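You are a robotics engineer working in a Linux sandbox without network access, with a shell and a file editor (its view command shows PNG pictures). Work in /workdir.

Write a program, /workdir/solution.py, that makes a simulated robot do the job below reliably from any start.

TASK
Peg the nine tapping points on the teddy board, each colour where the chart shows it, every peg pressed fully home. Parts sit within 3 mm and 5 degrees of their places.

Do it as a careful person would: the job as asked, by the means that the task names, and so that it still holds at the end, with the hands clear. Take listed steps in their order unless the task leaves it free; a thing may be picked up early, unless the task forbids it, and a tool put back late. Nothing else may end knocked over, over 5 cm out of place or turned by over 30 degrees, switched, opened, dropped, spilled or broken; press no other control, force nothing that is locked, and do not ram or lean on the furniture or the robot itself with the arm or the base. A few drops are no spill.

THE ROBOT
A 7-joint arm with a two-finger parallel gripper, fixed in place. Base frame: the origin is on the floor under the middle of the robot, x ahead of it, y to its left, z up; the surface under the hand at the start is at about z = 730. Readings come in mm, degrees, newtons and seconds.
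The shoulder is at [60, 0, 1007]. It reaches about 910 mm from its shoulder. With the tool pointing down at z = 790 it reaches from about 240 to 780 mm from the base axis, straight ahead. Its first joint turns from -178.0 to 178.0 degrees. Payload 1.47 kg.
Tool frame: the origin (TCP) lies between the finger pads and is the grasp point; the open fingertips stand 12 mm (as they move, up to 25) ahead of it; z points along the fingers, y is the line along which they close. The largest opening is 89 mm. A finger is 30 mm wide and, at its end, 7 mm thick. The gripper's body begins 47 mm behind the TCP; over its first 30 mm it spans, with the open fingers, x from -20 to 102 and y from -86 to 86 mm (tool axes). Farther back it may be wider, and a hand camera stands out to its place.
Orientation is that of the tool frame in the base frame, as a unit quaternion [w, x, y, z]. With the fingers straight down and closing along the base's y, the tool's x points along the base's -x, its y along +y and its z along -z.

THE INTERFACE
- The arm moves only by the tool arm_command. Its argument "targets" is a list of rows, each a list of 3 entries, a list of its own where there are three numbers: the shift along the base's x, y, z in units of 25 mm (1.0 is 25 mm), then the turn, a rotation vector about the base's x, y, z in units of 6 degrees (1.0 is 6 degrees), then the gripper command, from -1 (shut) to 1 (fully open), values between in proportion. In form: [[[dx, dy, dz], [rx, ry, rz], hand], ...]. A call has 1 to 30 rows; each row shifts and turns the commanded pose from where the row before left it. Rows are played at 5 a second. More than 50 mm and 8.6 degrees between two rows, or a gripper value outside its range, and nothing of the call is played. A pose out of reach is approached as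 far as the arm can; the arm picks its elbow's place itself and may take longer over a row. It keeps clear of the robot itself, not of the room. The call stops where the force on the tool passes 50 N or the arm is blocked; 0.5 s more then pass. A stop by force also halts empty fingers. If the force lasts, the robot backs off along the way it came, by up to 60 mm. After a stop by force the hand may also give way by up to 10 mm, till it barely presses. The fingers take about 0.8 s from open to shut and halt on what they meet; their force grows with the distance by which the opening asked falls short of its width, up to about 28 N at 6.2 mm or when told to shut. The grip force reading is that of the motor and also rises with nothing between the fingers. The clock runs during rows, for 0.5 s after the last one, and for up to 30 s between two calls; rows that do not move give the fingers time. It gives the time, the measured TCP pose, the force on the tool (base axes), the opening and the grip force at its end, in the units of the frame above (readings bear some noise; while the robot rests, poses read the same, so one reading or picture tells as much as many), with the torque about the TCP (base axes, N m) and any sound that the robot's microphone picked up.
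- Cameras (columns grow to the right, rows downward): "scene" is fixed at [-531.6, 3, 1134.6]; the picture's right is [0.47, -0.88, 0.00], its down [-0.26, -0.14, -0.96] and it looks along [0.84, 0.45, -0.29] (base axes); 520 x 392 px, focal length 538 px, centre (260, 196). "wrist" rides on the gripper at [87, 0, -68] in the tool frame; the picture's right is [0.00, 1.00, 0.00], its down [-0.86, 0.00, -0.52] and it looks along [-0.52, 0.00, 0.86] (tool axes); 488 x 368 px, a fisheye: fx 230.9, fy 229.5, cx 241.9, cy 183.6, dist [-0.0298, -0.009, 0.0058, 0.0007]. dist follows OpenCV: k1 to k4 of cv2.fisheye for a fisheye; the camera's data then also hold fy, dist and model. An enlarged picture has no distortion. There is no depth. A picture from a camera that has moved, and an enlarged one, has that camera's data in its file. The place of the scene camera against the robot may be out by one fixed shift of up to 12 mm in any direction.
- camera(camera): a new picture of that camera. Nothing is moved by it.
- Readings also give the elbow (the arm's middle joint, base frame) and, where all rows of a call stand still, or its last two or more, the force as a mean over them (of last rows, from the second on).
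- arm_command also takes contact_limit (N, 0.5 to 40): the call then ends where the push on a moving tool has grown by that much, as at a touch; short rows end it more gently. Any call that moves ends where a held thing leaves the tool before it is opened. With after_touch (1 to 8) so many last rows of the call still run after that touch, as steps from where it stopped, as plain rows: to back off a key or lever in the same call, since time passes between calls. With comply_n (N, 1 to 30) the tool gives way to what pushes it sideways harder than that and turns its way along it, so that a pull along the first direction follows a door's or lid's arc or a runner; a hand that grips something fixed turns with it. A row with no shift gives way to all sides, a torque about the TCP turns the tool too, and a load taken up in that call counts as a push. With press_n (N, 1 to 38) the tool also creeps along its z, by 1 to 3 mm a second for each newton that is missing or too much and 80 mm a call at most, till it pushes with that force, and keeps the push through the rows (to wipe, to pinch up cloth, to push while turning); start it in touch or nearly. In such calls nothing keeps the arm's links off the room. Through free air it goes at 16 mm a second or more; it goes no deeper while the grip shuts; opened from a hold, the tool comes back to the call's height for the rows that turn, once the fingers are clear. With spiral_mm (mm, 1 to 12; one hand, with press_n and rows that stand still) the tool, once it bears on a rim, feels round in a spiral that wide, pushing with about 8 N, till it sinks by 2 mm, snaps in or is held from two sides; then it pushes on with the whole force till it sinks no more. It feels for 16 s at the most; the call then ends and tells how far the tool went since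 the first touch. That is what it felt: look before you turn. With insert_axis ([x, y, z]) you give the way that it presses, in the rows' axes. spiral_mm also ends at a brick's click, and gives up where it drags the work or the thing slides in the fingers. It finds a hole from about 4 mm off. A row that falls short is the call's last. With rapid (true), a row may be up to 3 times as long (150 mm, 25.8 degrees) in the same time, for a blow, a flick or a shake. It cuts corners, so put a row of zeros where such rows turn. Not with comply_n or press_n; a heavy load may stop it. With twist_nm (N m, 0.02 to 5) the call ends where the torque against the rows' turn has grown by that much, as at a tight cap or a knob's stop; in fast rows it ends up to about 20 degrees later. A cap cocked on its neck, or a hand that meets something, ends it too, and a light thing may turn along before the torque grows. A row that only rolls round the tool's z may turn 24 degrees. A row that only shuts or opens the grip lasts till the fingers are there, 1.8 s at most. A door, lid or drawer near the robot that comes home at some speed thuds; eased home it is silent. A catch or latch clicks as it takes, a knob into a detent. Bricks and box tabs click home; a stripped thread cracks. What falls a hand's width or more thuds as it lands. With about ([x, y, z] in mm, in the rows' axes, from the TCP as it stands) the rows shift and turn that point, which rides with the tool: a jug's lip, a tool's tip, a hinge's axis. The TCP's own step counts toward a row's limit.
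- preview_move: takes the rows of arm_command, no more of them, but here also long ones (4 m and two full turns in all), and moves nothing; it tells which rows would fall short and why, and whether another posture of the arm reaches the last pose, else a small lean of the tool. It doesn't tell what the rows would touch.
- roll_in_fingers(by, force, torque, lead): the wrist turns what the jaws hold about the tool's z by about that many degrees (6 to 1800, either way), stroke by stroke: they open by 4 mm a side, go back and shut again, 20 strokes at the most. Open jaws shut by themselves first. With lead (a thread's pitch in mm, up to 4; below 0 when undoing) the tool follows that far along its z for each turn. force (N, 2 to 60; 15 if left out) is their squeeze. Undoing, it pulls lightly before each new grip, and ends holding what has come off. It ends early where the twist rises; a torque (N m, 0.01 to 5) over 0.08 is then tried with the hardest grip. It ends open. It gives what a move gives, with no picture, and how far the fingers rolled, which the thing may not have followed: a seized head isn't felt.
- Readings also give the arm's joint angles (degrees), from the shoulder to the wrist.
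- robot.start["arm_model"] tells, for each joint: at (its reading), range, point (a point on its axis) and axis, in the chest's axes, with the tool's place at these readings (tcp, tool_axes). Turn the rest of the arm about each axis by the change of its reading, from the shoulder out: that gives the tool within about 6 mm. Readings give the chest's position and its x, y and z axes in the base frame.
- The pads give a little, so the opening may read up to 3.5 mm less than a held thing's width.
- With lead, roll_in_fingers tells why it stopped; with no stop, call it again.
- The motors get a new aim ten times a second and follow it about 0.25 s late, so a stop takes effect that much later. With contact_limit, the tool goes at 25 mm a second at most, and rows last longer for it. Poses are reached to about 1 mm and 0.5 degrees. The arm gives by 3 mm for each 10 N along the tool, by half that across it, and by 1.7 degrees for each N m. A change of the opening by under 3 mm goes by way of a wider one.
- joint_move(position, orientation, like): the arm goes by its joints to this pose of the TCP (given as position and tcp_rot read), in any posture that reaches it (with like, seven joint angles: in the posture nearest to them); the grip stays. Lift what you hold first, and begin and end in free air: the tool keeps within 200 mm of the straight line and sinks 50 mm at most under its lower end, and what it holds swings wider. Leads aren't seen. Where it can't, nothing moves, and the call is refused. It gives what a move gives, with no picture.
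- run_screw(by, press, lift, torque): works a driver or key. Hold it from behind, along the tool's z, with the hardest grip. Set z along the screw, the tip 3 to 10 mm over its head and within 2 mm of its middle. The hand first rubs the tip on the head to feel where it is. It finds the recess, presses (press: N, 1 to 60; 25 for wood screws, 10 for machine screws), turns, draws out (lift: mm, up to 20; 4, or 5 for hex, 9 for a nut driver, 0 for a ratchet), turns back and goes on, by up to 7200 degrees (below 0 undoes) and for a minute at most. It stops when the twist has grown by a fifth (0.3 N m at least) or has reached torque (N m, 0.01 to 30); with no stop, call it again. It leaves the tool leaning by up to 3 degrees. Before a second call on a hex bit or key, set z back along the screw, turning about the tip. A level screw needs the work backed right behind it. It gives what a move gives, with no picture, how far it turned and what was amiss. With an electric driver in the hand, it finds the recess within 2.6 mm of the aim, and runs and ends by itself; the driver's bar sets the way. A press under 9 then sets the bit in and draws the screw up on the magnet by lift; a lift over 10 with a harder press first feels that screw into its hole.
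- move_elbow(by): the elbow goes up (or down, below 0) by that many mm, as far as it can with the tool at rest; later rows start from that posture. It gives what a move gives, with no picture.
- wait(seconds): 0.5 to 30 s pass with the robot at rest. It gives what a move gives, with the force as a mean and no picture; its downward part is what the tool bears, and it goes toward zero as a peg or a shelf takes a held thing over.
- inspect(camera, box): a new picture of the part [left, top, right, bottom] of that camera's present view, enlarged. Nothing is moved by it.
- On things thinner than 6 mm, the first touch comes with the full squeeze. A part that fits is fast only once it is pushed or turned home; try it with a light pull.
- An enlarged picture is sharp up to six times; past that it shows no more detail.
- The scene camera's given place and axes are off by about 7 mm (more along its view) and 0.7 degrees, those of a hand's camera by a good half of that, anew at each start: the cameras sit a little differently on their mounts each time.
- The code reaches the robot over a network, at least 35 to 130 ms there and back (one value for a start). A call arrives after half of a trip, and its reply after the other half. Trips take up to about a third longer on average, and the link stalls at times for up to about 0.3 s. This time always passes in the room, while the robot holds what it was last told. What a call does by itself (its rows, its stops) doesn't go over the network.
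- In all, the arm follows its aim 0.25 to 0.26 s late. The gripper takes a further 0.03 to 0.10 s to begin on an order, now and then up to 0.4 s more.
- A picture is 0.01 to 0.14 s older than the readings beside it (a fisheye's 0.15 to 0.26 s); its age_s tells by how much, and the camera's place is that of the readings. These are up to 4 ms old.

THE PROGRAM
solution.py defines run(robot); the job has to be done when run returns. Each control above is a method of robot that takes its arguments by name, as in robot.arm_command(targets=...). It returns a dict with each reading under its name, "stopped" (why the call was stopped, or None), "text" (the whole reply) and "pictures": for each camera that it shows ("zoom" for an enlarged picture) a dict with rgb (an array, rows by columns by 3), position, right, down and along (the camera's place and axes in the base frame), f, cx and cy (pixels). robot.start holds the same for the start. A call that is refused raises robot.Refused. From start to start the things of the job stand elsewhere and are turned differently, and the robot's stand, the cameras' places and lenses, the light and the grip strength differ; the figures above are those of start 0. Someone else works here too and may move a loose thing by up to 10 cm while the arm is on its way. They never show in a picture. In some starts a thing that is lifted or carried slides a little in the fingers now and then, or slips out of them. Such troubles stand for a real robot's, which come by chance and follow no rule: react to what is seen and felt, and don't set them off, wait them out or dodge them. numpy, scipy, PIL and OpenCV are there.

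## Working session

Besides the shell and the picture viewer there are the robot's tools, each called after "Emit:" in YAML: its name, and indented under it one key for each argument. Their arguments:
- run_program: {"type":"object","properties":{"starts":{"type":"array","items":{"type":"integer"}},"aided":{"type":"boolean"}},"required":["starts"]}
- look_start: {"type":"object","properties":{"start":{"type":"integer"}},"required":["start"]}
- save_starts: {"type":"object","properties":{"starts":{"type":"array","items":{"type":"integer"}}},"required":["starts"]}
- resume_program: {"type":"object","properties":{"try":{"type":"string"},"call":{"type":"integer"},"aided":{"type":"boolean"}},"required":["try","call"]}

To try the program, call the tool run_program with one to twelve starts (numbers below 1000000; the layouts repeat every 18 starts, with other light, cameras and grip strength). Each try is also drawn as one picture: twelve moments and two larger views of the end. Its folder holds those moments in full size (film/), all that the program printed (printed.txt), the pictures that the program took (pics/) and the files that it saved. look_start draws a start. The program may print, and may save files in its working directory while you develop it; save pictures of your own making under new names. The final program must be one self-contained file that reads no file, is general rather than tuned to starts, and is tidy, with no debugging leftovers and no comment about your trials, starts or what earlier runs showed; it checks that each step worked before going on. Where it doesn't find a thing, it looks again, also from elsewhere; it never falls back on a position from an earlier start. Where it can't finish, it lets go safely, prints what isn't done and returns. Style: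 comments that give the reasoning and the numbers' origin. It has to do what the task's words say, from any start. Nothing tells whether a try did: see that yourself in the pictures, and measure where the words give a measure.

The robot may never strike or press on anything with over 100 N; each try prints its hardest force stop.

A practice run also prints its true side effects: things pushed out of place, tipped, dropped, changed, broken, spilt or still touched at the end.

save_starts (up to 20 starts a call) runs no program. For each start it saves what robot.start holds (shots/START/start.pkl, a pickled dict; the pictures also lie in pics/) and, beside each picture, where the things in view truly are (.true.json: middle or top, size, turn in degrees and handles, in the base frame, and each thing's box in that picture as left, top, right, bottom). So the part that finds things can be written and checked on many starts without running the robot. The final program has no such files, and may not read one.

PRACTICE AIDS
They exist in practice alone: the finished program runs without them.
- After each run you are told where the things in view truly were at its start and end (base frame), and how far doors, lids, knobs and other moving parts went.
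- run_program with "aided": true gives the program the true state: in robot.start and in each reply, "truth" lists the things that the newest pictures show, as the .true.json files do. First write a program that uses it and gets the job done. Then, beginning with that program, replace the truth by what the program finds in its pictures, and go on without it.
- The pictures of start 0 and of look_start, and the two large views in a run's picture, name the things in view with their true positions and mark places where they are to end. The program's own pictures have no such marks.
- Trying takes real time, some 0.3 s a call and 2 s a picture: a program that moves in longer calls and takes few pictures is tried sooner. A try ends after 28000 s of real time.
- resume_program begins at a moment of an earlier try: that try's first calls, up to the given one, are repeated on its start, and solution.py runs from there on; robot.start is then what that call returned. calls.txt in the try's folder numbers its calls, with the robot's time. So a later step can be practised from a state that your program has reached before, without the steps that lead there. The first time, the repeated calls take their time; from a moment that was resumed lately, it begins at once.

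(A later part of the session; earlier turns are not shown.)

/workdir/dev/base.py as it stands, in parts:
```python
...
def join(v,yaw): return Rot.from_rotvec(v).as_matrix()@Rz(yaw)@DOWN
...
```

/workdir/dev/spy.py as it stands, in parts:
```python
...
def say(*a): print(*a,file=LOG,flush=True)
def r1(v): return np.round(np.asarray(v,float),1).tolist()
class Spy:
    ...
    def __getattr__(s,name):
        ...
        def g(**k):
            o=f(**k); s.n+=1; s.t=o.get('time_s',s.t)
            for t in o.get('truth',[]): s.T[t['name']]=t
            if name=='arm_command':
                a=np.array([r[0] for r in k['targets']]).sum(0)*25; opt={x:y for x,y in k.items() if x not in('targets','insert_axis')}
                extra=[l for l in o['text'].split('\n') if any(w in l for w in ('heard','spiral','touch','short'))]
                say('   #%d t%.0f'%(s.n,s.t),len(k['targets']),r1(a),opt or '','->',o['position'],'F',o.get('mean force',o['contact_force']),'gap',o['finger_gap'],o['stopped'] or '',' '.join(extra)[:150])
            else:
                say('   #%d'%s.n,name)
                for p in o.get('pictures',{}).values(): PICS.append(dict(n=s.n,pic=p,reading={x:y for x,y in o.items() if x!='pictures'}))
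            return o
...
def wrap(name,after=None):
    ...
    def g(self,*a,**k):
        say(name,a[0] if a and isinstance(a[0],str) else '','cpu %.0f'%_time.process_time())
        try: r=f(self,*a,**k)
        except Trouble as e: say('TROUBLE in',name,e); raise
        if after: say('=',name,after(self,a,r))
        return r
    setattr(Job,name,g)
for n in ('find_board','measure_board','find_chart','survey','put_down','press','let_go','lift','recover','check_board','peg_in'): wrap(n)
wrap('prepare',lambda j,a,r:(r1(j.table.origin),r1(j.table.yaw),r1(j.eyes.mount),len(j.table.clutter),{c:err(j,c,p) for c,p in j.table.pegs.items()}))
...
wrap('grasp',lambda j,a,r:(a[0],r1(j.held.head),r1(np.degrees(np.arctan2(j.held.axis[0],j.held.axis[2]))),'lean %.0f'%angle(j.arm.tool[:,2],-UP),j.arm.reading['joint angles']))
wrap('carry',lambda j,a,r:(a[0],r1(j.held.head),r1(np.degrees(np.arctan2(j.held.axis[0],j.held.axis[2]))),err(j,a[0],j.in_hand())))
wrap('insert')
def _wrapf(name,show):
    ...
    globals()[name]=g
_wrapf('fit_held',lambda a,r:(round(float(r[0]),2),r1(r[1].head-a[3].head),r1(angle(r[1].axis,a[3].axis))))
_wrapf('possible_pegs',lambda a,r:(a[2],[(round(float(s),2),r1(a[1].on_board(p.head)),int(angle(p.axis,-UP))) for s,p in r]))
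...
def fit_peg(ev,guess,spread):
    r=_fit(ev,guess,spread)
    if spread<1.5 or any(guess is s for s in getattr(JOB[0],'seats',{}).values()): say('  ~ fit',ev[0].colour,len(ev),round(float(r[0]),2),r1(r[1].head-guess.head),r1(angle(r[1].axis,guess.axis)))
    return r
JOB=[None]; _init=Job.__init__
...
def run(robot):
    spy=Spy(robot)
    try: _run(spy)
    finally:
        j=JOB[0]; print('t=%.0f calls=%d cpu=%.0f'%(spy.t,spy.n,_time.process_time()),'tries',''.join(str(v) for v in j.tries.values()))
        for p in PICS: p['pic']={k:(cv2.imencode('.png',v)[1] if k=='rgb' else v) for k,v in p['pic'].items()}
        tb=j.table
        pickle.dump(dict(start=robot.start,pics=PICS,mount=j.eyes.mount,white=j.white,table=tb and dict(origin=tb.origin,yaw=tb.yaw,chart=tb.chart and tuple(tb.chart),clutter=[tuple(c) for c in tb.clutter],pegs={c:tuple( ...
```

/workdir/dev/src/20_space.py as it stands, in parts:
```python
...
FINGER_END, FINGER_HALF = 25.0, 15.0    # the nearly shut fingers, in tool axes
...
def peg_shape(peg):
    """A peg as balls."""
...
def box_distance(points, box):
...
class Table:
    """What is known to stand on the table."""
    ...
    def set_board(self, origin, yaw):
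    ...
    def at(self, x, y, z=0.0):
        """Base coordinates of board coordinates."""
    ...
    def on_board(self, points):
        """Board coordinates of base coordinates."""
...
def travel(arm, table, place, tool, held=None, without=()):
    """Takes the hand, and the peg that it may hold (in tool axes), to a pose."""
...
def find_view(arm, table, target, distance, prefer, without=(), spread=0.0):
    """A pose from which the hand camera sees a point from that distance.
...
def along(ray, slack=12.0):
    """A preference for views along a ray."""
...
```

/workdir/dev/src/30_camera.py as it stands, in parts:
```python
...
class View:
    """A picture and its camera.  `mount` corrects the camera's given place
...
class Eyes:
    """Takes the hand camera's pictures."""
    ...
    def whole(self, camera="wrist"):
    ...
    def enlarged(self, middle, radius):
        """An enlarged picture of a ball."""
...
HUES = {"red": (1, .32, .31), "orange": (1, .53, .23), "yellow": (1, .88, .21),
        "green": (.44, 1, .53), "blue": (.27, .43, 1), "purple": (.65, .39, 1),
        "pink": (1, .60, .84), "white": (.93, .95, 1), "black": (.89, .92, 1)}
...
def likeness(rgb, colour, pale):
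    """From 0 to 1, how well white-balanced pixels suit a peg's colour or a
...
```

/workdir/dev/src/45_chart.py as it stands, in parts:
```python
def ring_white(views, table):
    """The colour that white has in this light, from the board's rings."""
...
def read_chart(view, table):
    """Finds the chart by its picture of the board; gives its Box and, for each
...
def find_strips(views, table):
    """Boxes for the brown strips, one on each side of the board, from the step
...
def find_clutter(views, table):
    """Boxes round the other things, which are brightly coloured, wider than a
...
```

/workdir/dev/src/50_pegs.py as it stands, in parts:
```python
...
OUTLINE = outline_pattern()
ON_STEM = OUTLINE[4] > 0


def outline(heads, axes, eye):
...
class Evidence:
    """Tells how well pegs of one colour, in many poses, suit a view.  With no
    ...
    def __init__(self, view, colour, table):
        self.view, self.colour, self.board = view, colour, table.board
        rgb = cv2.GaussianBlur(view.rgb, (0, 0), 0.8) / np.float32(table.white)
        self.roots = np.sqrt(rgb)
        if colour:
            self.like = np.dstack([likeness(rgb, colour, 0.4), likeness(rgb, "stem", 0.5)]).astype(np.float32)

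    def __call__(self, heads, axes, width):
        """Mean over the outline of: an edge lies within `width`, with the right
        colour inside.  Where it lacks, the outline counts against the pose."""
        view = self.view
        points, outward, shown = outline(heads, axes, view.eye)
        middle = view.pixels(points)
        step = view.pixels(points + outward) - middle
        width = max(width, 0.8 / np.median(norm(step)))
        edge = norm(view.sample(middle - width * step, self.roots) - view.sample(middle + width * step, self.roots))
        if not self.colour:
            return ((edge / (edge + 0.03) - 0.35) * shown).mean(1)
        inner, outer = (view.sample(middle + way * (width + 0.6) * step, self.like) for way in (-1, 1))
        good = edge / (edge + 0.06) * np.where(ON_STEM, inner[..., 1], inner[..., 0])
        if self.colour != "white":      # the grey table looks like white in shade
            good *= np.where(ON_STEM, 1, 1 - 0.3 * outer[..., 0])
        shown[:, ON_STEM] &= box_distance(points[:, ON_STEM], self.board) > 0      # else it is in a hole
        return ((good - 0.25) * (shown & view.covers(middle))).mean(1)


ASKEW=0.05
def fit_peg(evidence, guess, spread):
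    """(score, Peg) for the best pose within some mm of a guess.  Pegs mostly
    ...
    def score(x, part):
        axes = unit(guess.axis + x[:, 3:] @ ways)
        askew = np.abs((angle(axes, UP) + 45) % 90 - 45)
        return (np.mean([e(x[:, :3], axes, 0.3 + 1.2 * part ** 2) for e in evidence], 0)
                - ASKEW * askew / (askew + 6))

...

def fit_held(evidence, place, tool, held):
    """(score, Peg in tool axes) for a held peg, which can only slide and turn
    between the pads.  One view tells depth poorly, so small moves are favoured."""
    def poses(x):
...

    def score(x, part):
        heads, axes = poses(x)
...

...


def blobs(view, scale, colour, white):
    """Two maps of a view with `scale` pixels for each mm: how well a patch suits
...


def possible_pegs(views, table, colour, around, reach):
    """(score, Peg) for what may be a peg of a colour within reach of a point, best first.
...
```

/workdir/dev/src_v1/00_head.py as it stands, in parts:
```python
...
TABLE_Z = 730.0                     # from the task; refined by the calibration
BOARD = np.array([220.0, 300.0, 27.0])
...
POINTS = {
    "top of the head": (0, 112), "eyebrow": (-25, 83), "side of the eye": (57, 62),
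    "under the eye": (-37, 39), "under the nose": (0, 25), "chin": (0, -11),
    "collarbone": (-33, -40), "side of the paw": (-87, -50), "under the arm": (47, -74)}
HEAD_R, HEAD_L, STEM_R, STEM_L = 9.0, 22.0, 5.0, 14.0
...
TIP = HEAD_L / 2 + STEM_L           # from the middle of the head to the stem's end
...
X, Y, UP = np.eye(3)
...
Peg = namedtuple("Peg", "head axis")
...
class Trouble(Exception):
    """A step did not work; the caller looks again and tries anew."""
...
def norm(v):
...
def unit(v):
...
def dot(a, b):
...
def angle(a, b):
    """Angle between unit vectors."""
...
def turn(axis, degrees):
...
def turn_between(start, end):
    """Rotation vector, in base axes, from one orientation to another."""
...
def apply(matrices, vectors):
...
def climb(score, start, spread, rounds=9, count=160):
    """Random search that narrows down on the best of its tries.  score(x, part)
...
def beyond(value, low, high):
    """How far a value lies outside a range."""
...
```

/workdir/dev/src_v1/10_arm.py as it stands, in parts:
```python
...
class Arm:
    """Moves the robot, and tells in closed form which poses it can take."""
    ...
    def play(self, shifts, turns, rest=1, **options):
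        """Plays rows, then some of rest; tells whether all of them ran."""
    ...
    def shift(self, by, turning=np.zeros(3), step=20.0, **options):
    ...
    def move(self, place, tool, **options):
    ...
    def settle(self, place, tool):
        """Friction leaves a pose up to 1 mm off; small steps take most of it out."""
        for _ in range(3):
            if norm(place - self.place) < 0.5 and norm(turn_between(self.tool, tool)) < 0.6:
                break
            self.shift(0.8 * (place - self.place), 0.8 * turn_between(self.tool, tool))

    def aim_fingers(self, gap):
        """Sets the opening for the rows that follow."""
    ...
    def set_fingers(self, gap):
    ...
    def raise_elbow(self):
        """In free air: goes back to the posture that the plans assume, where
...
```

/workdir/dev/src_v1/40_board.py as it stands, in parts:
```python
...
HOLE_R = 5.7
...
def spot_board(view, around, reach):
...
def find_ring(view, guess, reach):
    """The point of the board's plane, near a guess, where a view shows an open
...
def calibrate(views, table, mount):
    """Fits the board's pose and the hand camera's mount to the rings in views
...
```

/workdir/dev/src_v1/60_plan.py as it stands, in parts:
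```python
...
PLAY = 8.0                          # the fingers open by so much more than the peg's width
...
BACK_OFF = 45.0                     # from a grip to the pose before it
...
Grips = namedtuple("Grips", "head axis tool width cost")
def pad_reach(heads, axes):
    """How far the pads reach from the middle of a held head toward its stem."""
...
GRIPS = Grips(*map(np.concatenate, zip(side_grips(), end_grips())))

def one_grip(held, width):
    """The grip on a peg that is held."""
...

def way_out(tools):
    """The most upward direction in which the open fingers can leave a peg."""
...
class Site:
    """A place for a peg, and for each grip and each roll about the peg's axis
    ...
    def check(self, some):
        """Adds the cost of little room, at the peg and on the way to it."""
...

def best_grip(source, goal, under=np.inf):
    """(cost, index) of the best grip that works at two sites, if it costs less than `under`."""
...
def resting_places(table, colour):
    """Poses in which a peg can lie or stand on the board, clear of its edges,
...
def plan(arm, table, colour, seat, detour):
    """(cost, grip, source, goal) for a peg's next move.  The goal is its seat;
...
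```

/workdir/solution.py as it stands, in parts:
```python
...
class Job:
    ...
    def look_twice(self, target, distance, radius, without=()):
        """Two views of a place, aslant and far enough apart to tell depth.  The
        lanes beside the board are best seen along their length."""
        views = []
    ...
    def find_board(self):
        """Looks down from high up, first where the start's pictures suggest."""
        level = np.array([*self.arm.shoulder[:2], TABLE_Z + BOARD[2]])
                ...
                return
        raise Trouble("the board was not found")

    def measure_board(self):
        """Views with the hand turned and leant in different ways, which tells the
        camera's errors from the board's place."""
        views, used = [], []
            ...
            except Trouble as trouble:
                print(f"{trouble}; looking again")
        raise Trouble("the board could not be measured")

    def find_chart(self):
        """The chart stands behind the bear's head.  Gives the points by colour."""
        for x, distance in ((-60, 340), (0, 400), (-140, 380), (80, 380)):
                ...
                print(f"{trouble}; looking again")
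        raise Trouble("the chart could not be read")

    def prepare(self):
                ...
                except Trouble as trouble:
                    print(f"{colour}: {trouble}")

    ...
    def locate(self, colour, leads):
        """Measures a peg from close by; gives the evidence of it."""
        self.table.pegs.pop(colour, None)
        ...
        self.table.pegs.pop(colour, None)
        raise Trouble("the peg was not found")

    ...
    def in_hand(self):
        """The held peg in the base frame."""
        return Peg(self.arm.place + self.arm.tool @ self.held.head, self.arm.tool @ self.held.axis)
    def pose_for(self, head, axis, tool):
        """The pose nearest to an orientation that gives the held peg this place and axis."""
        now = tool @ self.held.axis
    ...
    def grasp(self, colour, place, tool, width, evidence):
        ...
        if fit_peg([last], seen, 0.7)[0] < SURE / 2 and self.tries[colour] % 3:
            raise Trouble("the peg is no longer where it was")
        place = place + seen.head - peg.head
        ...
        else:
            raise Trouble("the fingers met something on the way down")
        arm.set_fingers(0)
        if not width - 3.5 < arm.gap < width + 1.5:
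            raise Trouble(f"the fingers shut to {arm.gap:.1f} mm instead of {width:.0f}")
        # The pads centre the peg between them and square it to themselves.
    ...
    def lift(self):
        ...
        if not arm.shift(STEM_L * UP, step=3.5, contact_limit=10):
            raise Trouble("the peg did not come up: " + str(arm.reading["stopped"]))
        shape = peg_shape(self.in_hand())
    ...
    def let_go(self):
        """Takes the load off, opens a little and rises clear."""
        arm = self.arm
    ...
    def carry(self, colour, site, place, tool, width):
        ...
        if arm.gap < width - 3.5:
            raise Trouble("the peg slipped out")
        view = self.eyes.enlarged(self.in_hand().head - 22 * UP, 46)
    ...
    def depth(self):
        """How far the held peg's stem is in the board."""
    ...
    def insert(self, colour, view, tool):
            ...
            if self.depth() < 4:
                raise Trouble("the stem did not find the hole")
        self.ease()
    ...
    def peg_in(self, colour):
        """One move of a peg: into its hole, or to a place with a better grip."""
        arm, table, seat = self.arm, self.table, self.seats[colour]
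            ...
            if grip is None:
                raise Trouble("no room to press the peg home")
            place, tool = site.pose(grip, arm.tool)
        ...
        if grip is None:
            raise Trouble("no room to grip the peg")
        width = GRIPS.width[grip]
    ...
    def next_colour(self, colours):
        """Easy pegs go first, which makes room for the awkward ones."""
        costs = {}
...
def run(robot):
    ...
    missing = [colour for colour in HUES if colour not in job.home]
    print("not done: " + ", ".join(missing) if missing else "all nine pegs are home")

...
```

```bash
cd /workdir; python3 - <<'E'
p='/workdir/dev/src/50_pegs.py'; s=open(p).read()
s=s.replace('''            self.like = np.dstack([likeness(rgb, colour, 0.4), likeness(rgb, "stem", 0.5)]).astype(np.float32)
''','''            head = likeness(rgb, colour, 0.4)
            self.like = np.float32(np.dstack([head, likeness(rgb, "stem", 0.5),
                                              np.maximum(head, WK * likeness(rgb / WARM, colour, 0.6))]))
''')
s=s.replace('''        good = edge / (edge + 0.06) * np.where(ON_STEM, inner[..., 1], inner[..., 0])
''','''        warmed = box_distance(heads - TIP * UP, self.board)[:, None] < 5
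        good = edge / (edge + 0.06) * np.where(ON_STEM, inner[..., 1], np.where(warmed, inner[..., 2], inner[..., 0]))
''')
s=s.replace("ASKEW=0.05","ASKEW=0.05; import os; WK=float(os.environ.get('WK',1)); WARM=np.float32(eval(os.environ.get('WARM','(1,.75,.55)')))")
open(p,'w').write(s)
E
export OMP_NUM_THREADS=1; (WARM='(1,.78,.6)' python3 dev/t17.py 'runs/010*' | grep -v False_ > /tmp/a) & (WARM='(.9,.62,.42)' python3 dev/t17.py 'runs/010*' | grep -v False_ > /tmp/b); wait; cat /tmp/a; echo; cat /tmp/b
```

```text
('black', np.True_) [0.23 0.24 0.24 0.24 0.26 0.27 0.27 0.34 0.38 0.39 0.4 ]
('blue', np.True_) [0.34 0.35 0.35 0.36 0.36]
('green', np.True_) [0.26 0.27 0.29 0.29 0.3  0.3  0.33 0.34 0.37 0.37]
('orange', np.True_) [0.21 0.21 0.22 0.23]
('pink', np.True_) [0.2  0.24 0.25 0.28 0.33 0.37]
('purple', np.True_) [0.25 0.27 0.28 0.28 0.3  0.3 ]
('red', np.True_) [0.24 0.25 0.28 0.28 0.29 0.29 0.34]
('white', np.True_) [0.26 0.26 0.26 0.27 0.3  0.3 ]
('yellow', np.True_) [0.29 0.31 0.31 0.31 0.31 0.31 0.32 0.39 0.4 ]
0_start4 985 black on 775.0 0 0.24 2.2 9
0_start4 1056 white on 761.0 0 0.26 3.6 14

('black', np.True_) [0.22 0.23 0.23 0.23 0.25 0.25 0.26 0.31 0.35 0.36 0.38]
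('blue', np.True_) [0.35 0.35 0.35 0.36 0.36]
('green', np.True_) [0.25 0.27 0.27 0.29 0.3  0.3  0.32 0.32 0.37 0.38]
('orange', np.True_) [0.21 0.21 0.22 0.22]
('pink', np.True_) [0.17 0.21 0.22 0.25 0.28 0.36]
('purple', np.True_) [0.21 0.21 0.23 0.23 0.23 0.23]
('red', np.True_) [0.25 0.25 0.28 0.28 0.29 0.3  0.34]
('white', np.True_) [0.25 0.26 0.26 0.28 0.28 0.3 ]
('yellow', np.True_) [0.29 0.29 0.29 0.29 0.3  0.3  0.3  0.38 0.39]
0_start4 985 black on 775.0 0 0.23 2.2 9
0_start4 1056 white on 761.0 0 0.28 2.6 10
0_start9 528 pink on 767.0 5 0.17 1.2 -3
0_start9 613 black on 767.0 4 0.22 5.2 18
0_start9 1103 purple on 761.0 0 0.23 1.8 6
```

```bash
cd /workdir; python3 - <<'E'
p='/workdir/dev/src/50_pegs.py'; s=open(p).read()
s=s.replace("ASKEW=0.05; import os; WK=float(os.environ.get('WK',1)); WARM=np.float32(eval(os.environ.get('WARM','(1,.75,.55)')))\n","")
s=s.replace("- ASKEW * askew","- 0.05 * askew")
s=s.replace('''            head = likeness(rgb, colour, 0.4)
            self.like = np.float32(np.dstack([head, likeness(rgb, "stem", 0.5),
                                              np.maximum(head, WK * likeness(rgb / WARM, colour, 0.6))]))
''','''            head, warmed = likeness(rgb, colour, 0.4), likeness(rgb / BOARD_GLOW, colour, 0.6)
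            self.like = np.float32(np.dstack([head, np.maximum(head, warmed), likeness(rgb, "stem", 0.5)]))
''')
s=s.replace('''        warmed = box_distance(heads - TIP * UP, self.board)[:, None] < 5
        good = edge / (edge + 0.06) * np.where(ON_STEM, inner[..., 1], np.where(warmed, inner[..., 2], inner[..., 0]))
''','''        on_board = box_distance(heads - TIP * UP, self.board)[:, None] < 5
        head = np.where(on_board, inner[..., 1], inner[..., 0])
        good = edge / (edge + 0.06) * np.where(ON_STEM, inner[..., 2], head)
''')
s=s.replace('''ON_STEM = OUTLINE[4] > 0
''','''ON_STEM = OUTLINE[4] > 0
BOARD_GLOW = np.float32([1, 0.78, 0.6])     # the light that the board throws on a peg's sides
''')
a=s.index('def fit_held('); b=s.index('def blobs(')
s=s[:a]+'''def fit_held(shots, held):
    """The Peg, in tool axes, that shots (evidence, place, tool) show in the
    fingers.  It can only slide and turn between the pads.  The hand camera
    tells depth poorly, so small moves are favoured."""
    def poses(x):
        return held.head + x[:, :3], apply(turn(Y, x[:, 3]), held.axis)

    def score(x, part):
        heads, axes = poses(x)
        fits = [evidence(place + heads @ tool.T, axes @ tool.T, 0.22 + 1.2 * part ** 2)
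                for evidence, place, tool in shots]
        return np.mean(fits, 0) - 0.012 * np.log1p(dot(x, x / np.array([3, 1, 3, 6]) ** 2))

    tries = np.random.default_rng(0).normal(size=(3000, 4)) * [4, 0, 4, 12]
    starts = [np.zeros(4), *tries[np.argsort(-score(tries, 1))[:2]]]
    _, x = max((climb(score, start, np.array([1.5, 0.4, 1.5, 5])) for start in starts), key=lambda f: f[0])
    return Peg(*(part[0] for part in poses(x[None])))


'''+s[b:]
open(p,'w').write(s)

p='/workdir/dev/src/60_plan.py'; s=open(p).read()
a=s.index('def one_grip('); b=s.index('def way_out(')
s=s[:a]+'''def one_grip(held):
    """The grip on a peg that is held."""
    if abs(held.axis[1]) > 0.5:
        tool, width = turn(X, 90 * np.sign(held.axis[1])), HEAD_L + STEM_L
    else:
        tool, width = np.array([np.cross(Y, held.axis), Y, held.axis]), 2 * HEAD_R
    return Grips(*(np.array([part]) for part in (*held, tool, width, 0.0)))


'''+s[b:]
s=s.replace('''def best_grip(source, goal, under=np.inf):''','''def site_as_held(arm, table, colour, peg, seat, held):
    """The Site for putting a peg somewhere as it is held; None if that can't be done."""
    site = Site(arm, table, colour, peg, seat, one_grip(held))
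    site.check(np.array([0]))
    return site if np.isfinite(site.costs).any() else None


def best_grip(source, goal, under=np.inf):''')
open(p,'w').write(s)

p='/workdir/dev/src/10_arm.py'; s=open(p).read()
s=s.replace('''        for _ in range(3):
            if norm(place - self.place) < 0.5 and norm(turn_between(self.tool, tool)) < 0.6:
                break
            self.shift(0.8 * (place - self.place), 0.8 * turn_between(self.tool, tool))
''','''        for _ in range(3):
            if norm(place - self.place) < 0.8 and norm(turn_between(self.tool, tool)) < 0.8:
                break
            self.shift(0.6 * (place - self.place), 0.6 * turn_between(self.tool, tool))
''')
s=s.replace('''    def aim_fingers(''','''    def press(self, force, **options):
        """Creeps straight down till the tool pushes with that force."""
        self.play([], [], rest=6, press_n=force, insert_axis=[0, 0, -1], **options)

    def ease(self):
        """Gives way to a push from the side.  Holding a peg, the arm yields
        about 0.3 mm for each newton."""
        for _ in range(2):
            side = self.force * [1, 1, 0]
            if norm(side) > 1.6:
                self.shift(0.3 * side, rest=3)

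    def aim_fingers(''')
open(p,'w').write(s)
E
cat > dev/src/70_job.py <<'E'
# -------------------------------------------------------------------- the job
SURE = 0.14         # from close by, a peg's outline scores 0.17 or more, other things under 0.12
CARRY = 32.0        # over the board: 10 mm above the heads of the pegs in it
HOVER = 13.0        # from this height the hand camera sees the stem's end against the white ring
TRIES = 8           # for each peg; a lying one takes three moves without any mishap
# Where to look for pegs, in board axes: round the board, then farther out.
NEAR_FIELDS = ((-170, -110), (-170, 110), (10, 170), (200, 110), (200, -110), (10, -170))
FAR_FIELDS = ((0, 0), (-330, -100), (-330, 120), (340, 170), (370, 0), (340, -150))


class Job:
    def __init__(self, robot):
        self.robot, self.arm = robot, Arm(robot)
        self.eyes = Eyes(robot, self.arm)
        self.table = None
        self.points = {}            # colour: the name of its point, after the chart
        self.home = set()           # colours that are pressed home
        self.tries = dict.fromkeys(HUES, 0)
        self.held = None            # the Peg in the fingers, in tool axes

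    def hole(self, colour):
        return self.table.at(*POINTS[self.points[colour]])

    def seat(self, colour):
        """A peg as it has to end."""
        return Peg(self.hole(colour) + HEAD_L / 2 * UP, -UP)

    # ------------------------------------------------------------- looking
    def look(self, target, distance, radius, prefer, without=()):
        spread = min(24.0, np.degrees(radius / distance))
        pose = find_view(self.arm, self.table, target, distance, prefer, without, spread)
        travel(self.arm, self.table, *pose, self.held)
        return self.eyes.enlarged(target, radius)

    def look_twice(self, target, distance, radius, without=()):
        """Two views of a place, aslant and far enough apart to tell depth.  The
        lanes beside the board are best seen along their length."""
        views = []

        def prefer(rays, tools):
            cost = (beyond(angle(rays, -UP), 27, 40) / 6) ** 2 + (rays @ self.table.axes[:, 0] / 0.5) ** 2
            return cost + sum((beyond(angle(rays, unit(target - v.eye)), 48, 180) / 8) ** 2 for v in views)

        for _ in range(2):
            views.append(self.look(target, distance, radius, prefer, without))
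        return views

    def survey(self, fields):
        views = []
        for x, y in fields:
            try:
                views += self.look_twice(self.table.at(x, y, 5), 290, 170, HUES)
            except Trouble as trouble:
                print(f"no view of the field at ({x:.0f}, {y:.0f}): {trouble}")
        return views

    def find_board(self):
        """Looks down from high up, first where the start's pictures suggest."""
        level = np.array([*self.arm.shoulder[:2], TABLE_Z + BOARD[2]])
        hints = [spot_board(View(picture), level + 150 * X, 750) for picture in self.robot.start["pictures"].values()]
        away = max(hints, key=lambda hint: hint[0])[1] - level
        for heading in np.degrees(np.arctan2(away[1], away[0])) + np.array([0, -50, 50, -100, 100, -150, 150]):
            out = turn(UP, heading)[:, 0]
            supposed = Table(level + 520 * out, heading - 90)
            try:
                travel(self.arm, supposed, *find_view(self.arm, supposed, supposed.origin, 430, along(0.45 * out - UP)))
            except Trouble:
                continue
            score, origin, yaw = spot_board(self.eyes.whole(), supposed.origin, 350)
            if score > 0.6:
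                self.table = Table(origin, yaw)
                return
        raise Trouble("the board was not found")

    def measure_board(self):
        """Views with the hand turned and leant in different ways, which tells the
        camera's errors from the board's place."""
        views, used = [], []

        def prefer(rays, tools):
            return (beyond(angle(rays, -UP), 0, 30) / 8) ** 2 + sum(
                (beyond(norm(turn_between(tool, tools)), 80, 180) / 20) ** 2
                + (beyond(angle(tools[:, :, 2], tool[:, 2]), 25, 180) / 12) ** 2 for tool in used[-2:])

        for count in range(1, 7):
            views.append(self.look(self.table.at(-5, 18), 290, 135, prefer))
            used.append(self.arm.tool)
            try:
                if count >= 3:
                    self.eyes.mount = calibrate(views, self.table, self.eyes.mount)
                    return views
            except Trouble as trouble:
                print(f"{trouble}; looking again")
        raise Trouble("the board could not be measured")

    def track_board(self):
        """The board is loose: looks whether it has been pushed."""
        table = self.table
        score, origin, yaw = spot_board(self.look(table.origin, 340, 260, along(-UP, 25)), table.origin, 130)
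        if score > 0.6 and norm(origin - table.origin) + 2 * norm(turn_between(table.axes, turn(UP, yaw))) > 4:
            self.move_board(origin, yaw)

    def move_board(self, origin, yaw):
        self.table.set_board(origin, yaw)
        self.table.pegs.update({colour: self.seat(colour) for colour in self.home})

    def find_chart(self):
        """The chart stands behind the bear's head."""
        for x, distance in ((-60, 340), (0, 400), (-140, 380), (80, 380)):
            try:
                view = self.look(self.table.at(x, 290, 110), distance, 0.68 * distance,
                                 along(self.table.axes @ [0, 0.75, -0.66], 20))
                self.table.chart, self.points = read_chart(view, self.table)
                return
            except Trouble as trouble:
                print(f"{trouble}; looking again")
        raise Trouble("the chart could not be read")

    def prepare(self):
        self.arm.aim_fingers(2 * HEAD_R + PLAY)
        self.arm.raise_elbow()
        self.find_board()
        table, views = self.table, self.measure_board()
        table.white = ring_white(views, table)
        self.find_chart()
        views += self.survey(NEAR_FIELDS)
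        self.eyes.mount = calibrate(views, table, self.eyes.mount)
        table.clutter = find_strips(views, table)
        table.clutter += find_clutter(views, table)
        leads = {colour: possible_pegs(views, table, colour, table.at(20, 0), 380) for colour in HUES}
        table.pegs = {colour: found[0][1] for colour, found in leads.items() if found}
        # All pegs are in the way of the hand, so doubts are cleared before any is touched.
        for colour, found in leads.items():
            if not found or (len(found) > 1 and found[1][0] > found[0][0] - 0.1):
                try:
                    self.locate(colour, [peg for _, peg in found])
                except Trouble as trouble:
                    print(f"{colour}: {trouble}")

    def guesses(self, colour, leads, near):
        """Places to look for a peg: the likely ones, then round about, then everywhere."""
        table = self.table
        yield from leads
        for point in near:
            views = self.survey([table.on_board(point)[:2]])
            yield from (peg for _, peg in possible_pegs(views, table, colour, point, 190))
        for fields in (NEAR_FIELDS, FAR_FIELDS):
            yield from (peg for _, peg in possible_pegs(self.survey(fields), table, colour, table.at(20, 0), 480))

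    def locate(self, colour, leads, near=()):
        """Measures a peg from close by; gives the evidence of it."""
        table = self.table
        table.pegs.pop(colour, None)
        for guess in self.guesses(colour, leads, [*near, *(peg.head for peg in leads[:1])]):
            table.pegs[colour] = guess
            try:
                views = self.look_twice(guess.head, 170, 52, [colour])
            except Trouble:
                continue
            for score, peg in possible_pegs(views, table, colour, guess.head, 36):
                if score > SURE:
                    # Any other peg that was thought to be in this very place is not.
                    for other in [c for c, p in table.pegs.items() if c != colour and norm(p.head - peg.head) < HEAD_R]:
                        del table.pegs[other]
                        self.home.discard(other)
                    table.pegs[colour] = peg
                    return [Evidence(view, colour, table) for view in views]
        table.pegs.pop(colour, None)
        raise Trouble("the peg was not found")

    # ------------------------------------------------------------ handling
    def in_hand(self):
        """The held peg in the base frame."""
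        return Peg(self.arm.place + self.arm.tool @ self.held.head, self.arm.tool @ self.held.axis)

    def height(self):
        """Of the held peg's lowest point over the board's top; below 0 in a hole."""
        shape = peg_shape(self.in_hand())
        return (shape[:, 2] - shape[:, 3]).min() - self.table.origin[2]

    def pose_for(self, head, axis, tool):
        """The pose nearest to an orientation that gives the held peg this place and axis."""
        now = tool @ self.held.axis
        tool = turn(unit(np.cross(now, axis)), angle(now, axis)) @ tool
        return head - tool @ self.held.head, tool

    def grasp(self, colour, place, tool, width, evidence):
        arm, peg, out = self.arm, self.table.pegs[colour], way_out(tool)
        arm.aim_fingers(width + PLAY)
        travel(arm, self.table, place + BACK_OFF * out, tool)
        # Someone may have moved the peg while the arm was on its way.  The fingers
        # may hide it from this view, so every third try goes ahead regardless.
        last = Evidence(self.eyes.enlarged(peg.head, 40), colour, self.table)
        _, seen = fit_peg(evidence + [last], peg, 1.0)
        if fit_peg([last], seen, 0.7)[0] < SURE / 2 and self.tries[colour] % 3:
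            raise Trouble("the peg is no longer where it was")
        place = place + seen.head - peg.head
        arm.move(place + 24 * out, tool)
        if arm.move(place, tool, step=3, contact_limit=4):
            arm.settle(place, tool)
        elif norm(arm.place - place) < 2.5:     # a fingertip on the table
            arm.shift(out)
        else:
            raise Trouble("the fingers met something on the way down")
        arm.set_fingers(0)
        if not width - 3.5 < arm.gap < width + 1.5:
            raise Trouble(f"the fingers shut to {arm.gap:.1f} mm instead of {width:.0f}")
        # The pads centre the peg between them and square it to themselves.
        head, axis = (seen.head - arm.place) @ arm.tool, seen.axis @ arm.tool
        axis = unit(axis * ([0, 1, 0] if width > 2 * HEAD_R else [1, 0, 1]))
        self.held = Peg(np.array([head[0], -axis[1] * STEM_L / 2, head[2]]), axis)

    def lift(self):
        """Slowly at first, for the stem may be in a hole."""
        arm = self.arm
        if not (arm.shift(STEM_L * UP, step=3.5, contact_limit=10) and arm.shift(max(0, CARRY - self.height()) * UP)):
            raise Trouble("the peg did not come up: " + str(arm.reading["stopped"]))

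    def let_go(self, colour):
        """Takes the load off, opens a little and rises clear."""
        arm = self.arm
        if arm.force[2] > 2.5:
            arm.shift(0.4 * arm.force[2] * UP)
        if self.held is not None:
            self.table.pegs[colour] = self.seat(colour) if colour in self.home else self.in_hand()
        self.held = None
        if arm.grip < -0.9:
            arm.set_fingers(max(arm.gap, 2 * HEAD_R) + PLAY - 1)
        clear = self.table.origin[2] + CARRY + FINGER_END + 10
        if arm.place[2] < clear:
            arm.shift(18 * way_out(arm.tool), step=6)
            arm.shift(max(0, clear - arm.place[2]) * UP)

    def hover(self, colour, site, grip):
        """Takes the held peg over a site and some way down, and measures from both
        heights how it now sits in the fingers.  Gives the upper view."""
        arm, table = self.arm, self.table
        place, tool = site.pose(grip, arm.tool)
        shape = peg_shape(Peg(place + tool @ self.held.head, tool @ self.held.axis))
        place = place + (table.origin[2] + CARRY - (shape[:, 2] - shape[:, 3]).min()) * UP
        travel(arm, table, place, tool, self.held, [colour])
        shots = []
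        for drop in (0, CARRY - HOVER):
            if drop and not arm.shift(-drop * UP, step=5, contact_limit=3):
                arm.shift(5 * UP)
            if arm.gap < site.grips.width[grip] - 3.5:
                raise Trouble("the peg slipped out")
            view = self.eyes.enlarged(self.in_hand().head - (22 - drop) * UP, 46 - drop / 2)
            shots.append((Evidence(view, None, table), arm.place, arm.tool))
        self.held = fit_held(shots, self.held)
        return shots[0][0].view

    def carry(self, colour, site, grip):
        """Brings the held peg over a site, by another pose if it has slid so far
        that the planned one can't be trusted.  Gives a view of the site."""
        for _ in range(3):
            view = self.hover(colour, site, grip)
            if norm(self.held.head - site.grips.head[grip]) < 4 and angle(self.held.axis, site.grips.axis[grip]) < 10:
                return view
            site, grip = site_as_held(self.arm, self.table, colour, site.peg, site.seat, self.held), 0
            if site is None:
                break
            self.lift()
        raise Trouble("the peg has slid too far in the fingers")

    def put_down(self, colour, peg):
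        arm = self.arm
        place, tool = self.pose_for(*peg, arm.tool)
        if arm.move(place + 4 * UP, tool, contact_limit=3):
            arm.shift(-10 * UP, step=1, contact_limit=1.5)
        self.let_go(colour)

    def enter(self, hole, spiral):
        """Puts the stem's end into a hole; tells whether it went in.  From 4 mm
        deep on, the hole's ribs brake it."""
        arm = self.arm
        place, tool = self.pose_for(hole + (TIP + 4) * UP, -UP, arm.tool)
        if arm.move(place, tool, contact_limit=4):
            arm.settle(place, tool)
            arm.shift(-10 * UP, step=1.5, contact_limit=4)
        if -4 < self.height() < 8:
            arm.press(5, spiral_mm=spiral)
        return self.height() <= -4

    def insert(self, colour, site, grip):
        arm, table = self.arm, self.table
        for spiral in (5, 8):
            view, hole = self.carry(colour, site, grip), self.hole(colour)
            # Measured in the same picture as the peg, the hole shares its errors.
            ring = find_ring(view, hole, 6) if angle(unit(view.eye - hole), UP) < 50 else hole
            if ring is not None and norm(ring - hole) > 2:
                self.move_board(table.origin + ring - hole, table.yaw)
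            arm.snapped = False
            if (ring is not None or spiral > 5) and self.enter(hole if ring is None else ring, spiral):
                break
            self.lift()
            self.track_board()
            site, grip = site_as_held(arm, table, colour, self.seat(colour), True, self.held), 0
            if site is None:
                raise Trouble("the peg can't be put in as it is held")
        else:
            raise Trouble("the stem did not find the hole")
        proud = pad_reach(*self.held) + 1.5 - HEAD_L / 2
        if proud <= 0:
            self.press(colour)
        else:
            arm.ease()
            arm.shift(-max(0, STEM_L - proud + self.height()) * UP, step=1.2, contact_limit=6)
            arm.ease()
        self.let_go(colour)

    def press(self, colour):
        """Presses the held peg till it snaps home, which takes about 7 N; from
        15 N on it would slide in the fingers.  Pushing bends the arm outward,
        which jams the stem and drags the board, so it gives way between pushes."""
        arm = self.arm
        for force in (5, 10, 11, 13):
            if not arm.snapped:
                arm.ease()
                arm.press(force)
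        if arm.snapped:
            self.home.add(colour)

    def press_again(self, colour, evidence):
        """Grips a peg that stands in its own hole, and presses it home."""
        arm, peg, seat = self.arm, self.table.pegs[colour], self.seat(colour)
        site = Site(arm, self.table, colour, seat, seat=True)
        _, grip = best_grip(site, site)
        if grip is None:
            raise Trouble("no room to press the peg home")
        place, tool = site.pose(grip, arm.tool)
        arm.snapped = False
        self.grasp(colour, place + peg.head - seat.head, tool, GRIPS.width[grip], evidence)
        held = self.in_hand()
        if angle(held.axis, -UP) > 2.5:         # set upright about the stem's middle
            pivot = TIP - STEM_L / 2
            arm.move(*self.pose_for(held.head + pivot * (held.axis + UP), -UP, tool), contact_limit=6)
        self.press(colour)
        if self.height() < 1.2 - STEM_L:        # one that was home already makes no sound
            self.home.add(colour)
        self.let_go(colour)

    def peg_in(self, colour):
        """One move of a peg: into its hole, or to a place with a better grip."""
        arm, table = self.arm, self.table
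        evidence = self.locate(colour, [table.pegs[colour]] if colour in table.pegs else [])
        peg = table.pegs[colour]
        tip = peg.head + TIP * peg.axis - self.hole(colour)
        if norm(tip[:2]) < 2 * HOLE_R and tip[2] < -3 and angle(peg.axis, -UP) < 16:
            self.press_again(colour, evidence)
            return
        _, grip, source, goal = plan(arm, table, colour, self.seat(colour), 6 + 4 * self.tries[colour])
        if grip is None:
            raise Trouble("no room to grip the peg")
        self.grasp(colour, *source.pose(grip, arm.tool), GRIPS.width[grip], evidence)
        self.lift()
        if goal.seat:
            self.insert(colour, goal, grip)
        else:
            self.carry(colour, goal, grip)
            self.put_down(colour, goal.peg)

    def set_aside(self, colour):
        """Puts the held peg down on a free part of the board."""
        self.lift()
        for peg in resting_places(self.table, colour):
            site = site_as_held(self.arm, self.table, colour, peg, False, self.held)
            if site is not None:
                self.carry(colour, site, 0)
                self.put_down(colour, peg)
                return
        raise Trouble("no place to put the peg down")

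    def recover(self, colour):
        """After trouble: empties the hand without dropping anything, and finds a
        peg that has fallen, since it may lie in the way of the next."""
        arm = self.arm
        if self.held is not None and arm.gap > HEAD_R:
            try:
                self.set_aside(colour)
            except Trouble as trouble:
                print(f"{colour}: {trouble}")
                if arm.gap > HEAD_R:
                    arm.shift(-max(0, self.height() + BOARD[2] + 2) * UP, step=2.5, contact_limit=2)
        fallen = self.held is not None and arm.gap <= HEAD_R
        self.let_go(colour)
        if fallen:
            try:
                self.locate(colour, [], [arm.place])
            except Trouble as trouble:
                print(f"{colour}: {trouble}")

    # ---------------------------------------------------------- the order
    def next_colour(self, colours):
        """Easy pegs go first, which makes room for the awkward ones."""
        costs = {}
        for colour in sorted(colours, key=lambda c: self.tries[c]):
            costs[colour] = 1000 + self.tries[colour]
            if colour in self.table.pegs:
                cost = plan(self.arm, self.table, colour, self.seat(colour), np.inf)[0]
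                costs[colour] = min(cost, 100) + 2 * max(0, self.tries[colour] - 1)
                if costs[colour] < 2:
                    break
        return min(costs, key=costs.get)

    def check_board(self):
        """Looks at the pegs in the board; gives the colours that don't look right.
        From this far, a peg's place is told to within 3 mm."""
        views = self.look_twice(self.table.at(-10, 15, 25), 260, 125, HUES)
        fits = {colour: fit_peg([Evidence(view, colour, self.table) for view in views], self.seat(colour), 2)
                for colour in self.home}
        return {colour for colour, (score, peg) in fits.items()
                if score < 0.7 * SURE or norm(peg.head - self.seat(colour).head) > 4.5}

    def work(self):
        doubted = set()
        while True:
            colours = [colour for colour in HUES if colour not in self.home and self.tries[colour] < TRIES]
            if not colours:
                # A peg in doubt is measured from close by and pressed again, which settles it.
                colours = sorted(self.check_board() - doubted)
                if not colours:
                    return
                print("looking closer at: " + ", ".join(colours))
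                doubted.update(colours)
                self.home.difference_update(colours)
            colour = self.next_colour(colours)
            self.tries[colour] += 1
            try:
                self.peg_in(colour)
            except Trouble as trouble:
                print(f"{colour}: {trouble}")
                self.recover(colour)


def run(robot):
    job = Job(robot)
    for _ in range(3):
        try:
            if not job.points or not job.table.pegs:
                job.prepare()
            job.work()
            break
        except Trouble as trouble:
            print(trouble)
    missing = [colour for colour in HUES if colour not in job.home]
    print("not done: " + ", ".join(missing) if missing else "all nine pegs are home")
E
python3 - <<'E'
p='/workdir/dev/spy.py'; s=open(p).read()
s=s.replace("'put_down','press',","'put_down','press','press_again','set_aside','track_board','move_board',")
s=s.replace("wrap('carry',","wrap('hover',").replace("wrap('insert')","wrap('insert'); wrap('enter',lambda j,a,r:(r,r1(a[0]-j.hole(min(j.points,key=lambda c:norm(j.hole(c)-a[0])))),r1(j.height())))")
s=s.replace("_wrapf('fit_held',lambda a,r:(round(float(r[0]),2),r1(r[1].head-a[3].head),r1(angle(r[1].axis,a[3].axis))))","_wrapf('fit_held',lambda a,r:(r1(a[1].head),r1(np.degrees(np.arctan2(a[1].axis[0],a[1].axis[2]))),r1(r.head-a[1].head),r1(angle(r.axis,a[1].axis))))")
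s=s.replace("if spread<1.5 or any(guess is s for s in getattr(JOB[0],'seats',{}).values()):","if spread!=1.5:")
s=s.replace("white=j.white,","white=tb and tb.white,")
s=s.replace("'check_board','peg_in')","'check_board','peg_in')").replace("say(name,a[0] if a and isinstance(a[0],str) else '',","say(name,a[0] if a and isinstance(a[0],str) else r1(a[0]-self.table.origin) if name=='move_board' else '',")
s=s.replace("o['stopped'] or ''","(o['stopped'] or '')[:64]")
open(p,'w').write(s)
E
dev/build.sh
```

```text
1640 solution.py
```

Emit:
run_program:
  starts: [4,9,3,0]
  aided: true

```text
start 4: the program ran to its end; ended at 473 s after 307 calls; force stops 0; side effects: none; picture: runs/011_start4/film.png
truly, at the start (base frame, mm): teddy board middle [460.0, 250.0, 743.0], turned -90.0 degrees; red peg middle [407.0, 17.0, 748.0], turned 110.0 degrees; orange peg middle [305.0, 406.0, 748.0], turned 0.0 degrees; yellow peg middle [609.0, -9.0, 748.0], turned 175.0 degrees; green peg middle [570.0, 422.0, 754.0], turned 90.0 degrees; blue peg middle [439.0, 385.0, 748.0], turned -5.0 degrees; purple peg middle [559.0, 21.0, 748.0], turned -67.0 degrees; pink peg middle [462.0, -8.0, 748.0], turned 176.0 degrees; white peg middle [463.0, 473.0, 748.0], turned -131.0 degrees; black peg middle [653.0, 418.0, 748.0], turned 128.0 degrees; flashcards middle [395.0, -65.0, 738.0], turned -84.0 degrees; peg strip middle [480.0, 78.0, 740.0], turned -90.0 degrees; pocket pad middle [500.0, -70.0, 739.0], turned 90.0 degrees; mailer left inner wall middle [413.0, -171.0, 731.0], turned to 0.0 degrees (shut 90.0, open 0.0); balm tin middle [585.0, -75.0, 739.0], turned -90.0 degrees; mailer left wall top middle [413.0, -205.0, 731.0], turned to 0.0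 degrees (shut 90.0, open 0.0)
truly, at the end (base frame, mm): teddy board middle [460.0, 250.0, 743.0], turned -90.0 degrees; red peg middle [410.0, 337.0, 761.0], turned 113.0 degrees; orange peg middle [572.0, 250.0, 761.0], turned -4.0 degrees; yellow peg middle [543.0, 275.0, 761.0], turned 170.0 degrees; green peg middle [522.0, 193.0, 761.0], turned 94.0 degrees; blue peg middle [499.0, 287.0, 761.0], turned 4.0 degrees; purple peg middle [485.0, 250.0, 761.0], turned -67.0 degrees; pink peg middle [449.0, 250.0, 761.0], turned 131.0 degrees; white peg middle [420.0, 283.0, 761.0], turned -134.0 degrees; black peg middle [386.0, 203.0, 762.0], turned 54.0 degrees; peg strip middle [480.0, 78.0, 740.0], turned -90.0 degrees; peg strip middle [480.0, 422.0, 740.0], turned -90.0 degrees; flashcards middle [395.0, -65.0, 738.0], turned -84.0 degrees; pocket pad middle [500.0, -70.0, 739.0], turned 90.0 degrees; balm tin middle [585.0, -75.0, 739.0], turned -90.0 degrees; points chart middle [782.0, 162.0, 863.0], turned -97.0 degrees
truly, parts that move: mailer left inner wall turns from 90 (shut) to 0 (open) degrees: 0 at the start, 0 to 0 on the way, 0 at the end; mailer left wall top turns from 90 (shut) to 0 (open) degrees: 0 at the start, 0 to 0 on the way, 0 at the end; mailer left lid wing turns from 90 (shut) to 0 (open) degrees: 0 at the start, 0 to 0 on the way, 0 at the end; mailer left back ear turns from 90 (shut) to 0 (open) degrees: 0 at the start, 0 to 0 on the way, 0 at the end
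all nine pegs are home
t=473 calls=307 cpu=36 tries 111121111

start 9: the program ran to its end; ended at 480 s after 310 calls; force stops 0; side effects: none; picture: runs/011_start9/film.png
truly, at the start (base frame, mm): teddy board middle [350.0, 460.0, 743.0], turned 0.0 degrees; red peg middle [456.0, 638.0, 748.0], turned 59.0 degrees; orange peg middle [128.0, 525.0, 748.0], turned 13.0 degrees; yellow peg middle [602.0, 413.0, 748.0], turned 18.0 degrees; green peg middle [120.0, 453.0, 748.0], turned 96.0 degrees; blue peg middle [205.0, 294.0, 748.0], turned -136.0 degrees; purple peg middle [598.0, 337.0, 748.0], turned -46.0 degrees; pink peg middle [583.0, 496.0, 748.0], turned -158.0 degrees; white peg middle [135.0, 289.0, 748.0], turned -87.0 degrees; black peg middle [247.0, 637.0, 748.0], turned -127.0 degrees; peg strip middle [178.0, 480.0, 740.0], turned 0.0 degrees; peg strip middle [522.0, 480.0, 740.0], turned 0.0 degrees; points chart middle [363.0, 798.0, 863.0], turned 7.0 degrees
truly, at the end (base frame, mm): teddy board middle [350.0, 460.0, 743.0], turned 0.0 degrees; red peg middle [263.0, 410.0, 761.0], turned 126.0 degrees; orange peg middle [350.0, 572.0, 761.0], turned 13.0 degrees; yellow peg middle [325.0, 543.0, 761.0], turned 24.0 degrees; green peg middle [407.0, 522.0, 761.0], turned 102.0 degrees; blue peg middle [313.0, 499.0, 761.0], turned -146.0 degrees; purple peg middle [350.0, 485.0, 761.0], turned -52.0 degrees; pink peg middle [350.0, 449.0, 761.0], turned -133.0 degrees; white peg middle [317.0, 420.0, 761.0], turned -89.0 degrees; black peg middle [397.0, 386.0, 761.0], turned -124.0 degrees; peg strip middle [178.0, 480.0, 740.0], turned 0.0 degrees; points chart middle [363.0, 798.0, 863.0], turned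 7.0 degrees; peg strip middle [522.0, 480.0, 740.0], turned 0.0 degrees
truly, parts that move: mailer left inner wall turns from 90 (shut) to 0 (open) degrees: 0 at the start, 0 to 0 on the way, 0 at the end; mailer left outer wall turns from 90 (shut) to 0 (open) degrees: 0 at the start, 0 to 0 on the way, 0 at the end; mailer left wall top turns from 90 (shut) to 0 (open) degrees: 0 at the start, 0 to 0 on the way, 0 at the end; mailer left front ear turns from 90 (shut) to 0 (open) degrees: -0 at the start, -0 to -0 on the way, -0 at the end; mailer left back ear turns from 90 (shut) to 0 (open) degrees: 0 at the start, 0 to 0 on the way, 0 at the end
all nine pegs are home
t=480 calls=310 cpu=42 tries 211111111

start 3: the program ran to its end; ended at 635 s after 419 calls; force stops 0; side effects: none; picture: runs/011_start3/film.png
truly, at the start (base frame, mm): teddy board middle [250.0, 460.0, 743.0], turned 0.0 degrees; red peg middle [494.0, 407.0, 748.0], turned -136.0 degrees; orange peg middle [50.0, 316.0, 748.0], turned 169.0 degrees; yellow peg middle [471.0, 374.0, 739.0], turned 85.0 degrees; green peg middle [103.0, 623.0, 748.0], turned 142.0 degrees; blue peg middle [115.0, 429.0, 748.0], turned -103.0 degrees; purple peg middle [491.0, 640.0, 748.0], turned 26.0 degrees; pink peg middle [497.0, 491.0, 748.0], turned 37.0 degrees; white peg middle [24.0, 409.0, 748.0], turned 69.0 degrees; black peg middle [25.0, 540.0, 748.0], turned 137.0 degrees; peg strip middle [409.0, 489.0, 740.0], turned -1.0 degrees; flashcards middle [565.0, 395.0, 738.0], turned 6.0 degrees; pocket pad middle [570.0, 500.0, 739.0], turned -180.0 degrees; mailer left inner wall middle [671.0, 413.0, 731.0], turned to 0.0 degrees (shut 90.0, open 0.0);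 balm tin middle [575.0, 585.0, 739.0], turned 0.0 degrees; mailer left wall top middle [705.0, 413.0, 731.0], turned to 0.0 degrees (shut 90.0, open 0.0)
truly, at the end (base frame, mm): teddy board middle [250.0, 460.0, 743.0], turned 0.0 degrees; red peg middle [163.0, 410.0, 762.0], turned -139.0 degrees; orange peg middle [250.0, 572.0, 761.0], turned 168.0 degrees; yellow peg middle [225.0, 543.0, 761.0], turned -178.0 degrees; green peg middle [307.0, 522.0, 761.0], turned 147.0 degrees; blue peg middle [213.0, 499.0, 761.0], turned -101.0 degrees; purple peg middle [250.0, 485.0, 761.0], turned -178.0 degrees; pink peg middle [250.0, 449.0, 761.0], turned 35.0 degrees; white peg middle [217.0, 420.0, 761.0], turned 67.0 degrees; black peg middle [297.0, 386.0, 761.0], turned 130.0 degrees; peg strip middle [78.0, 480.0, 740.0], turned 0.0 degrees; peg strip middle [409.0, 489.0, 740.0], turned -1.0 degrees; points chart middle [244.0, 780.0, 863.0], turned 5.0 degrees; flashcards middle [565.0, 395.0, 738.0], turned 6.0 degrees; pocket pad middle [570.0, 500.0, 739.0], turned -180.0 degrees; balm tin middle [575.0, 585.0, 739.0], turned 0.0 degrees
truly, parts that move: mailer left inner wall turns from 90 (shut) to 0 (open) degrees: 0 at the start, 0 to 0 on the way, 0 at the end; mailer left wall top turns from 90 (shut) to 0 (open) degrees: 0 at the start, 0 to 0 on the way, 0 at the end; mailer left outer wall turns from 90 (shut) to 0 (open) degrees: 0 at the start, 0 to 0 on the way, 0 at the end; mailer left front ear turns from 90 (shut) to 0 (open) degrees: -0 at the start, -0 to -0 on the way, -0 at the end; mailer left back ear turns from 90 (shut) to 0 (open) degrees: 0 at the start, 0 to 0 on the way, 0 at the end; mailer left lid wing turns from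 90 (shut) to 0 (open) degrees: 0 at the start, 0 to 0 on the way, 0 at the end
purple: the peg has slid too far in the fingers
purple: no place to put the peg down
no view of the field at (-227, -52): the arm fell short of its pose
all nine pegs are home
t=635 calls=417 cpu=51 tries 112113111

start 0: the program ran to its end; ended at 545 s after 346 calls; force stops 0; side effects: none; picture: runs/011_start0/film.png
truly, at the start (base frame, mm): teddy board middle [250.0, 510.0, 743.0], turned 0.0 degrees; red peg middle [503.0, 687.0, 748.0], turned 106.0 degrees; orange peg middle [80.0, 341.0, 748.0], turned 132.0 degrees; yellow peg middle [478.0, 342.0, 748.0], turned -150.0 degrees; green peg middle [27.0, 449.0, 748.0], turned 104.0 degrees; blue peg middle [61.0, 387.0, 748.0], turned 91.0 degrees; purple peg middle [386.0, 562.0, 748.0], turned 161.0 degrees; pink peg middle [514.0, 583.0, 748.0], turned 178.0 degrees; white peg middle [62.0, 683.0, 748.0], turned -72.0 degrees; black peg middle [122.0, 698.0, 748.0], turned -164.0 degrees; peg strip middle [78.0, 530.0, 740.0], turned 0.0 degrees
truly, at the end (base frame, mm): teddy board middle [250.0, 510.0, 743.0], turned 0.0 degrees; red peg middle [163.0, 460.0, 761.0], turned -29.0 degrees; orange peg middle [250.0, 622.0, 761.0], turned 135.0 degrees; yellow peg middle [225.0, 593.0, 761.0], turned -149.0 degrees; green peg middle [307.0, 571.0, 761.0], turned 102.0 degrees; blue peg middle [213.0, 549.0, 761.0], turned 98.0 degrees; purple peg middle [250.0, 535.0, 761.0], turned 167.0 degrees; pink peg middle [250.0, 499.0, 761.0], turned 180.0 degrees; white peg middle [217.0, 470.0, 761.0], turned -70.0 degrees; black peg middle [297.0, 436.0, 761.0], turned 148.0 degrees;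 peg strip middle [422.0, 530.0, 740.0], turned 0.0 degrees; peg strip middle [78.0, 530.0, 740.0], turned 0.0 degrees; pocket pad middle [570.0, 550.0, 739.0], turned 180.0 degrees; balm tin middle [575.0, 635.0, 739.0], turned 0.0 degrees; points chart middle [346.0, 825.0, 863.0], turned 0.0 degrees; mailer left inner wall middle [671.0, 463.0, 731.0], turned to 0.0 degrees (shut 90.0, open 0.0)
truly, parts that move: mailer left inner wall turns from 90 (shut) to 0 (open) degrees: 0 at the start, 0 to 0 on the way, 0 at the end; mailer left front ear turns from 90 (shut) to 0 (open) degrees: -0 at the start, -0 to -0 on the way, -0 at the end; mailer left outer wall turns from 90 (shut) to 0 (open) degrees: 0 at the start, 0 to 0 on the way, 0 at the end; mailer left back ear turns from 90 (shut) to 0 (open) degrees: 0 at the start, 0 to 0 on the way, 0 at the end; mailer left lid wing turns from 90 (shut) to 0 (open) degrees: 0 at the start, 0 to 0 on the way, 0 at the end
red: the peg is no longer where it was
all nine pegs are home
t=545 calls=346 cpu=43 tries 411111111
```

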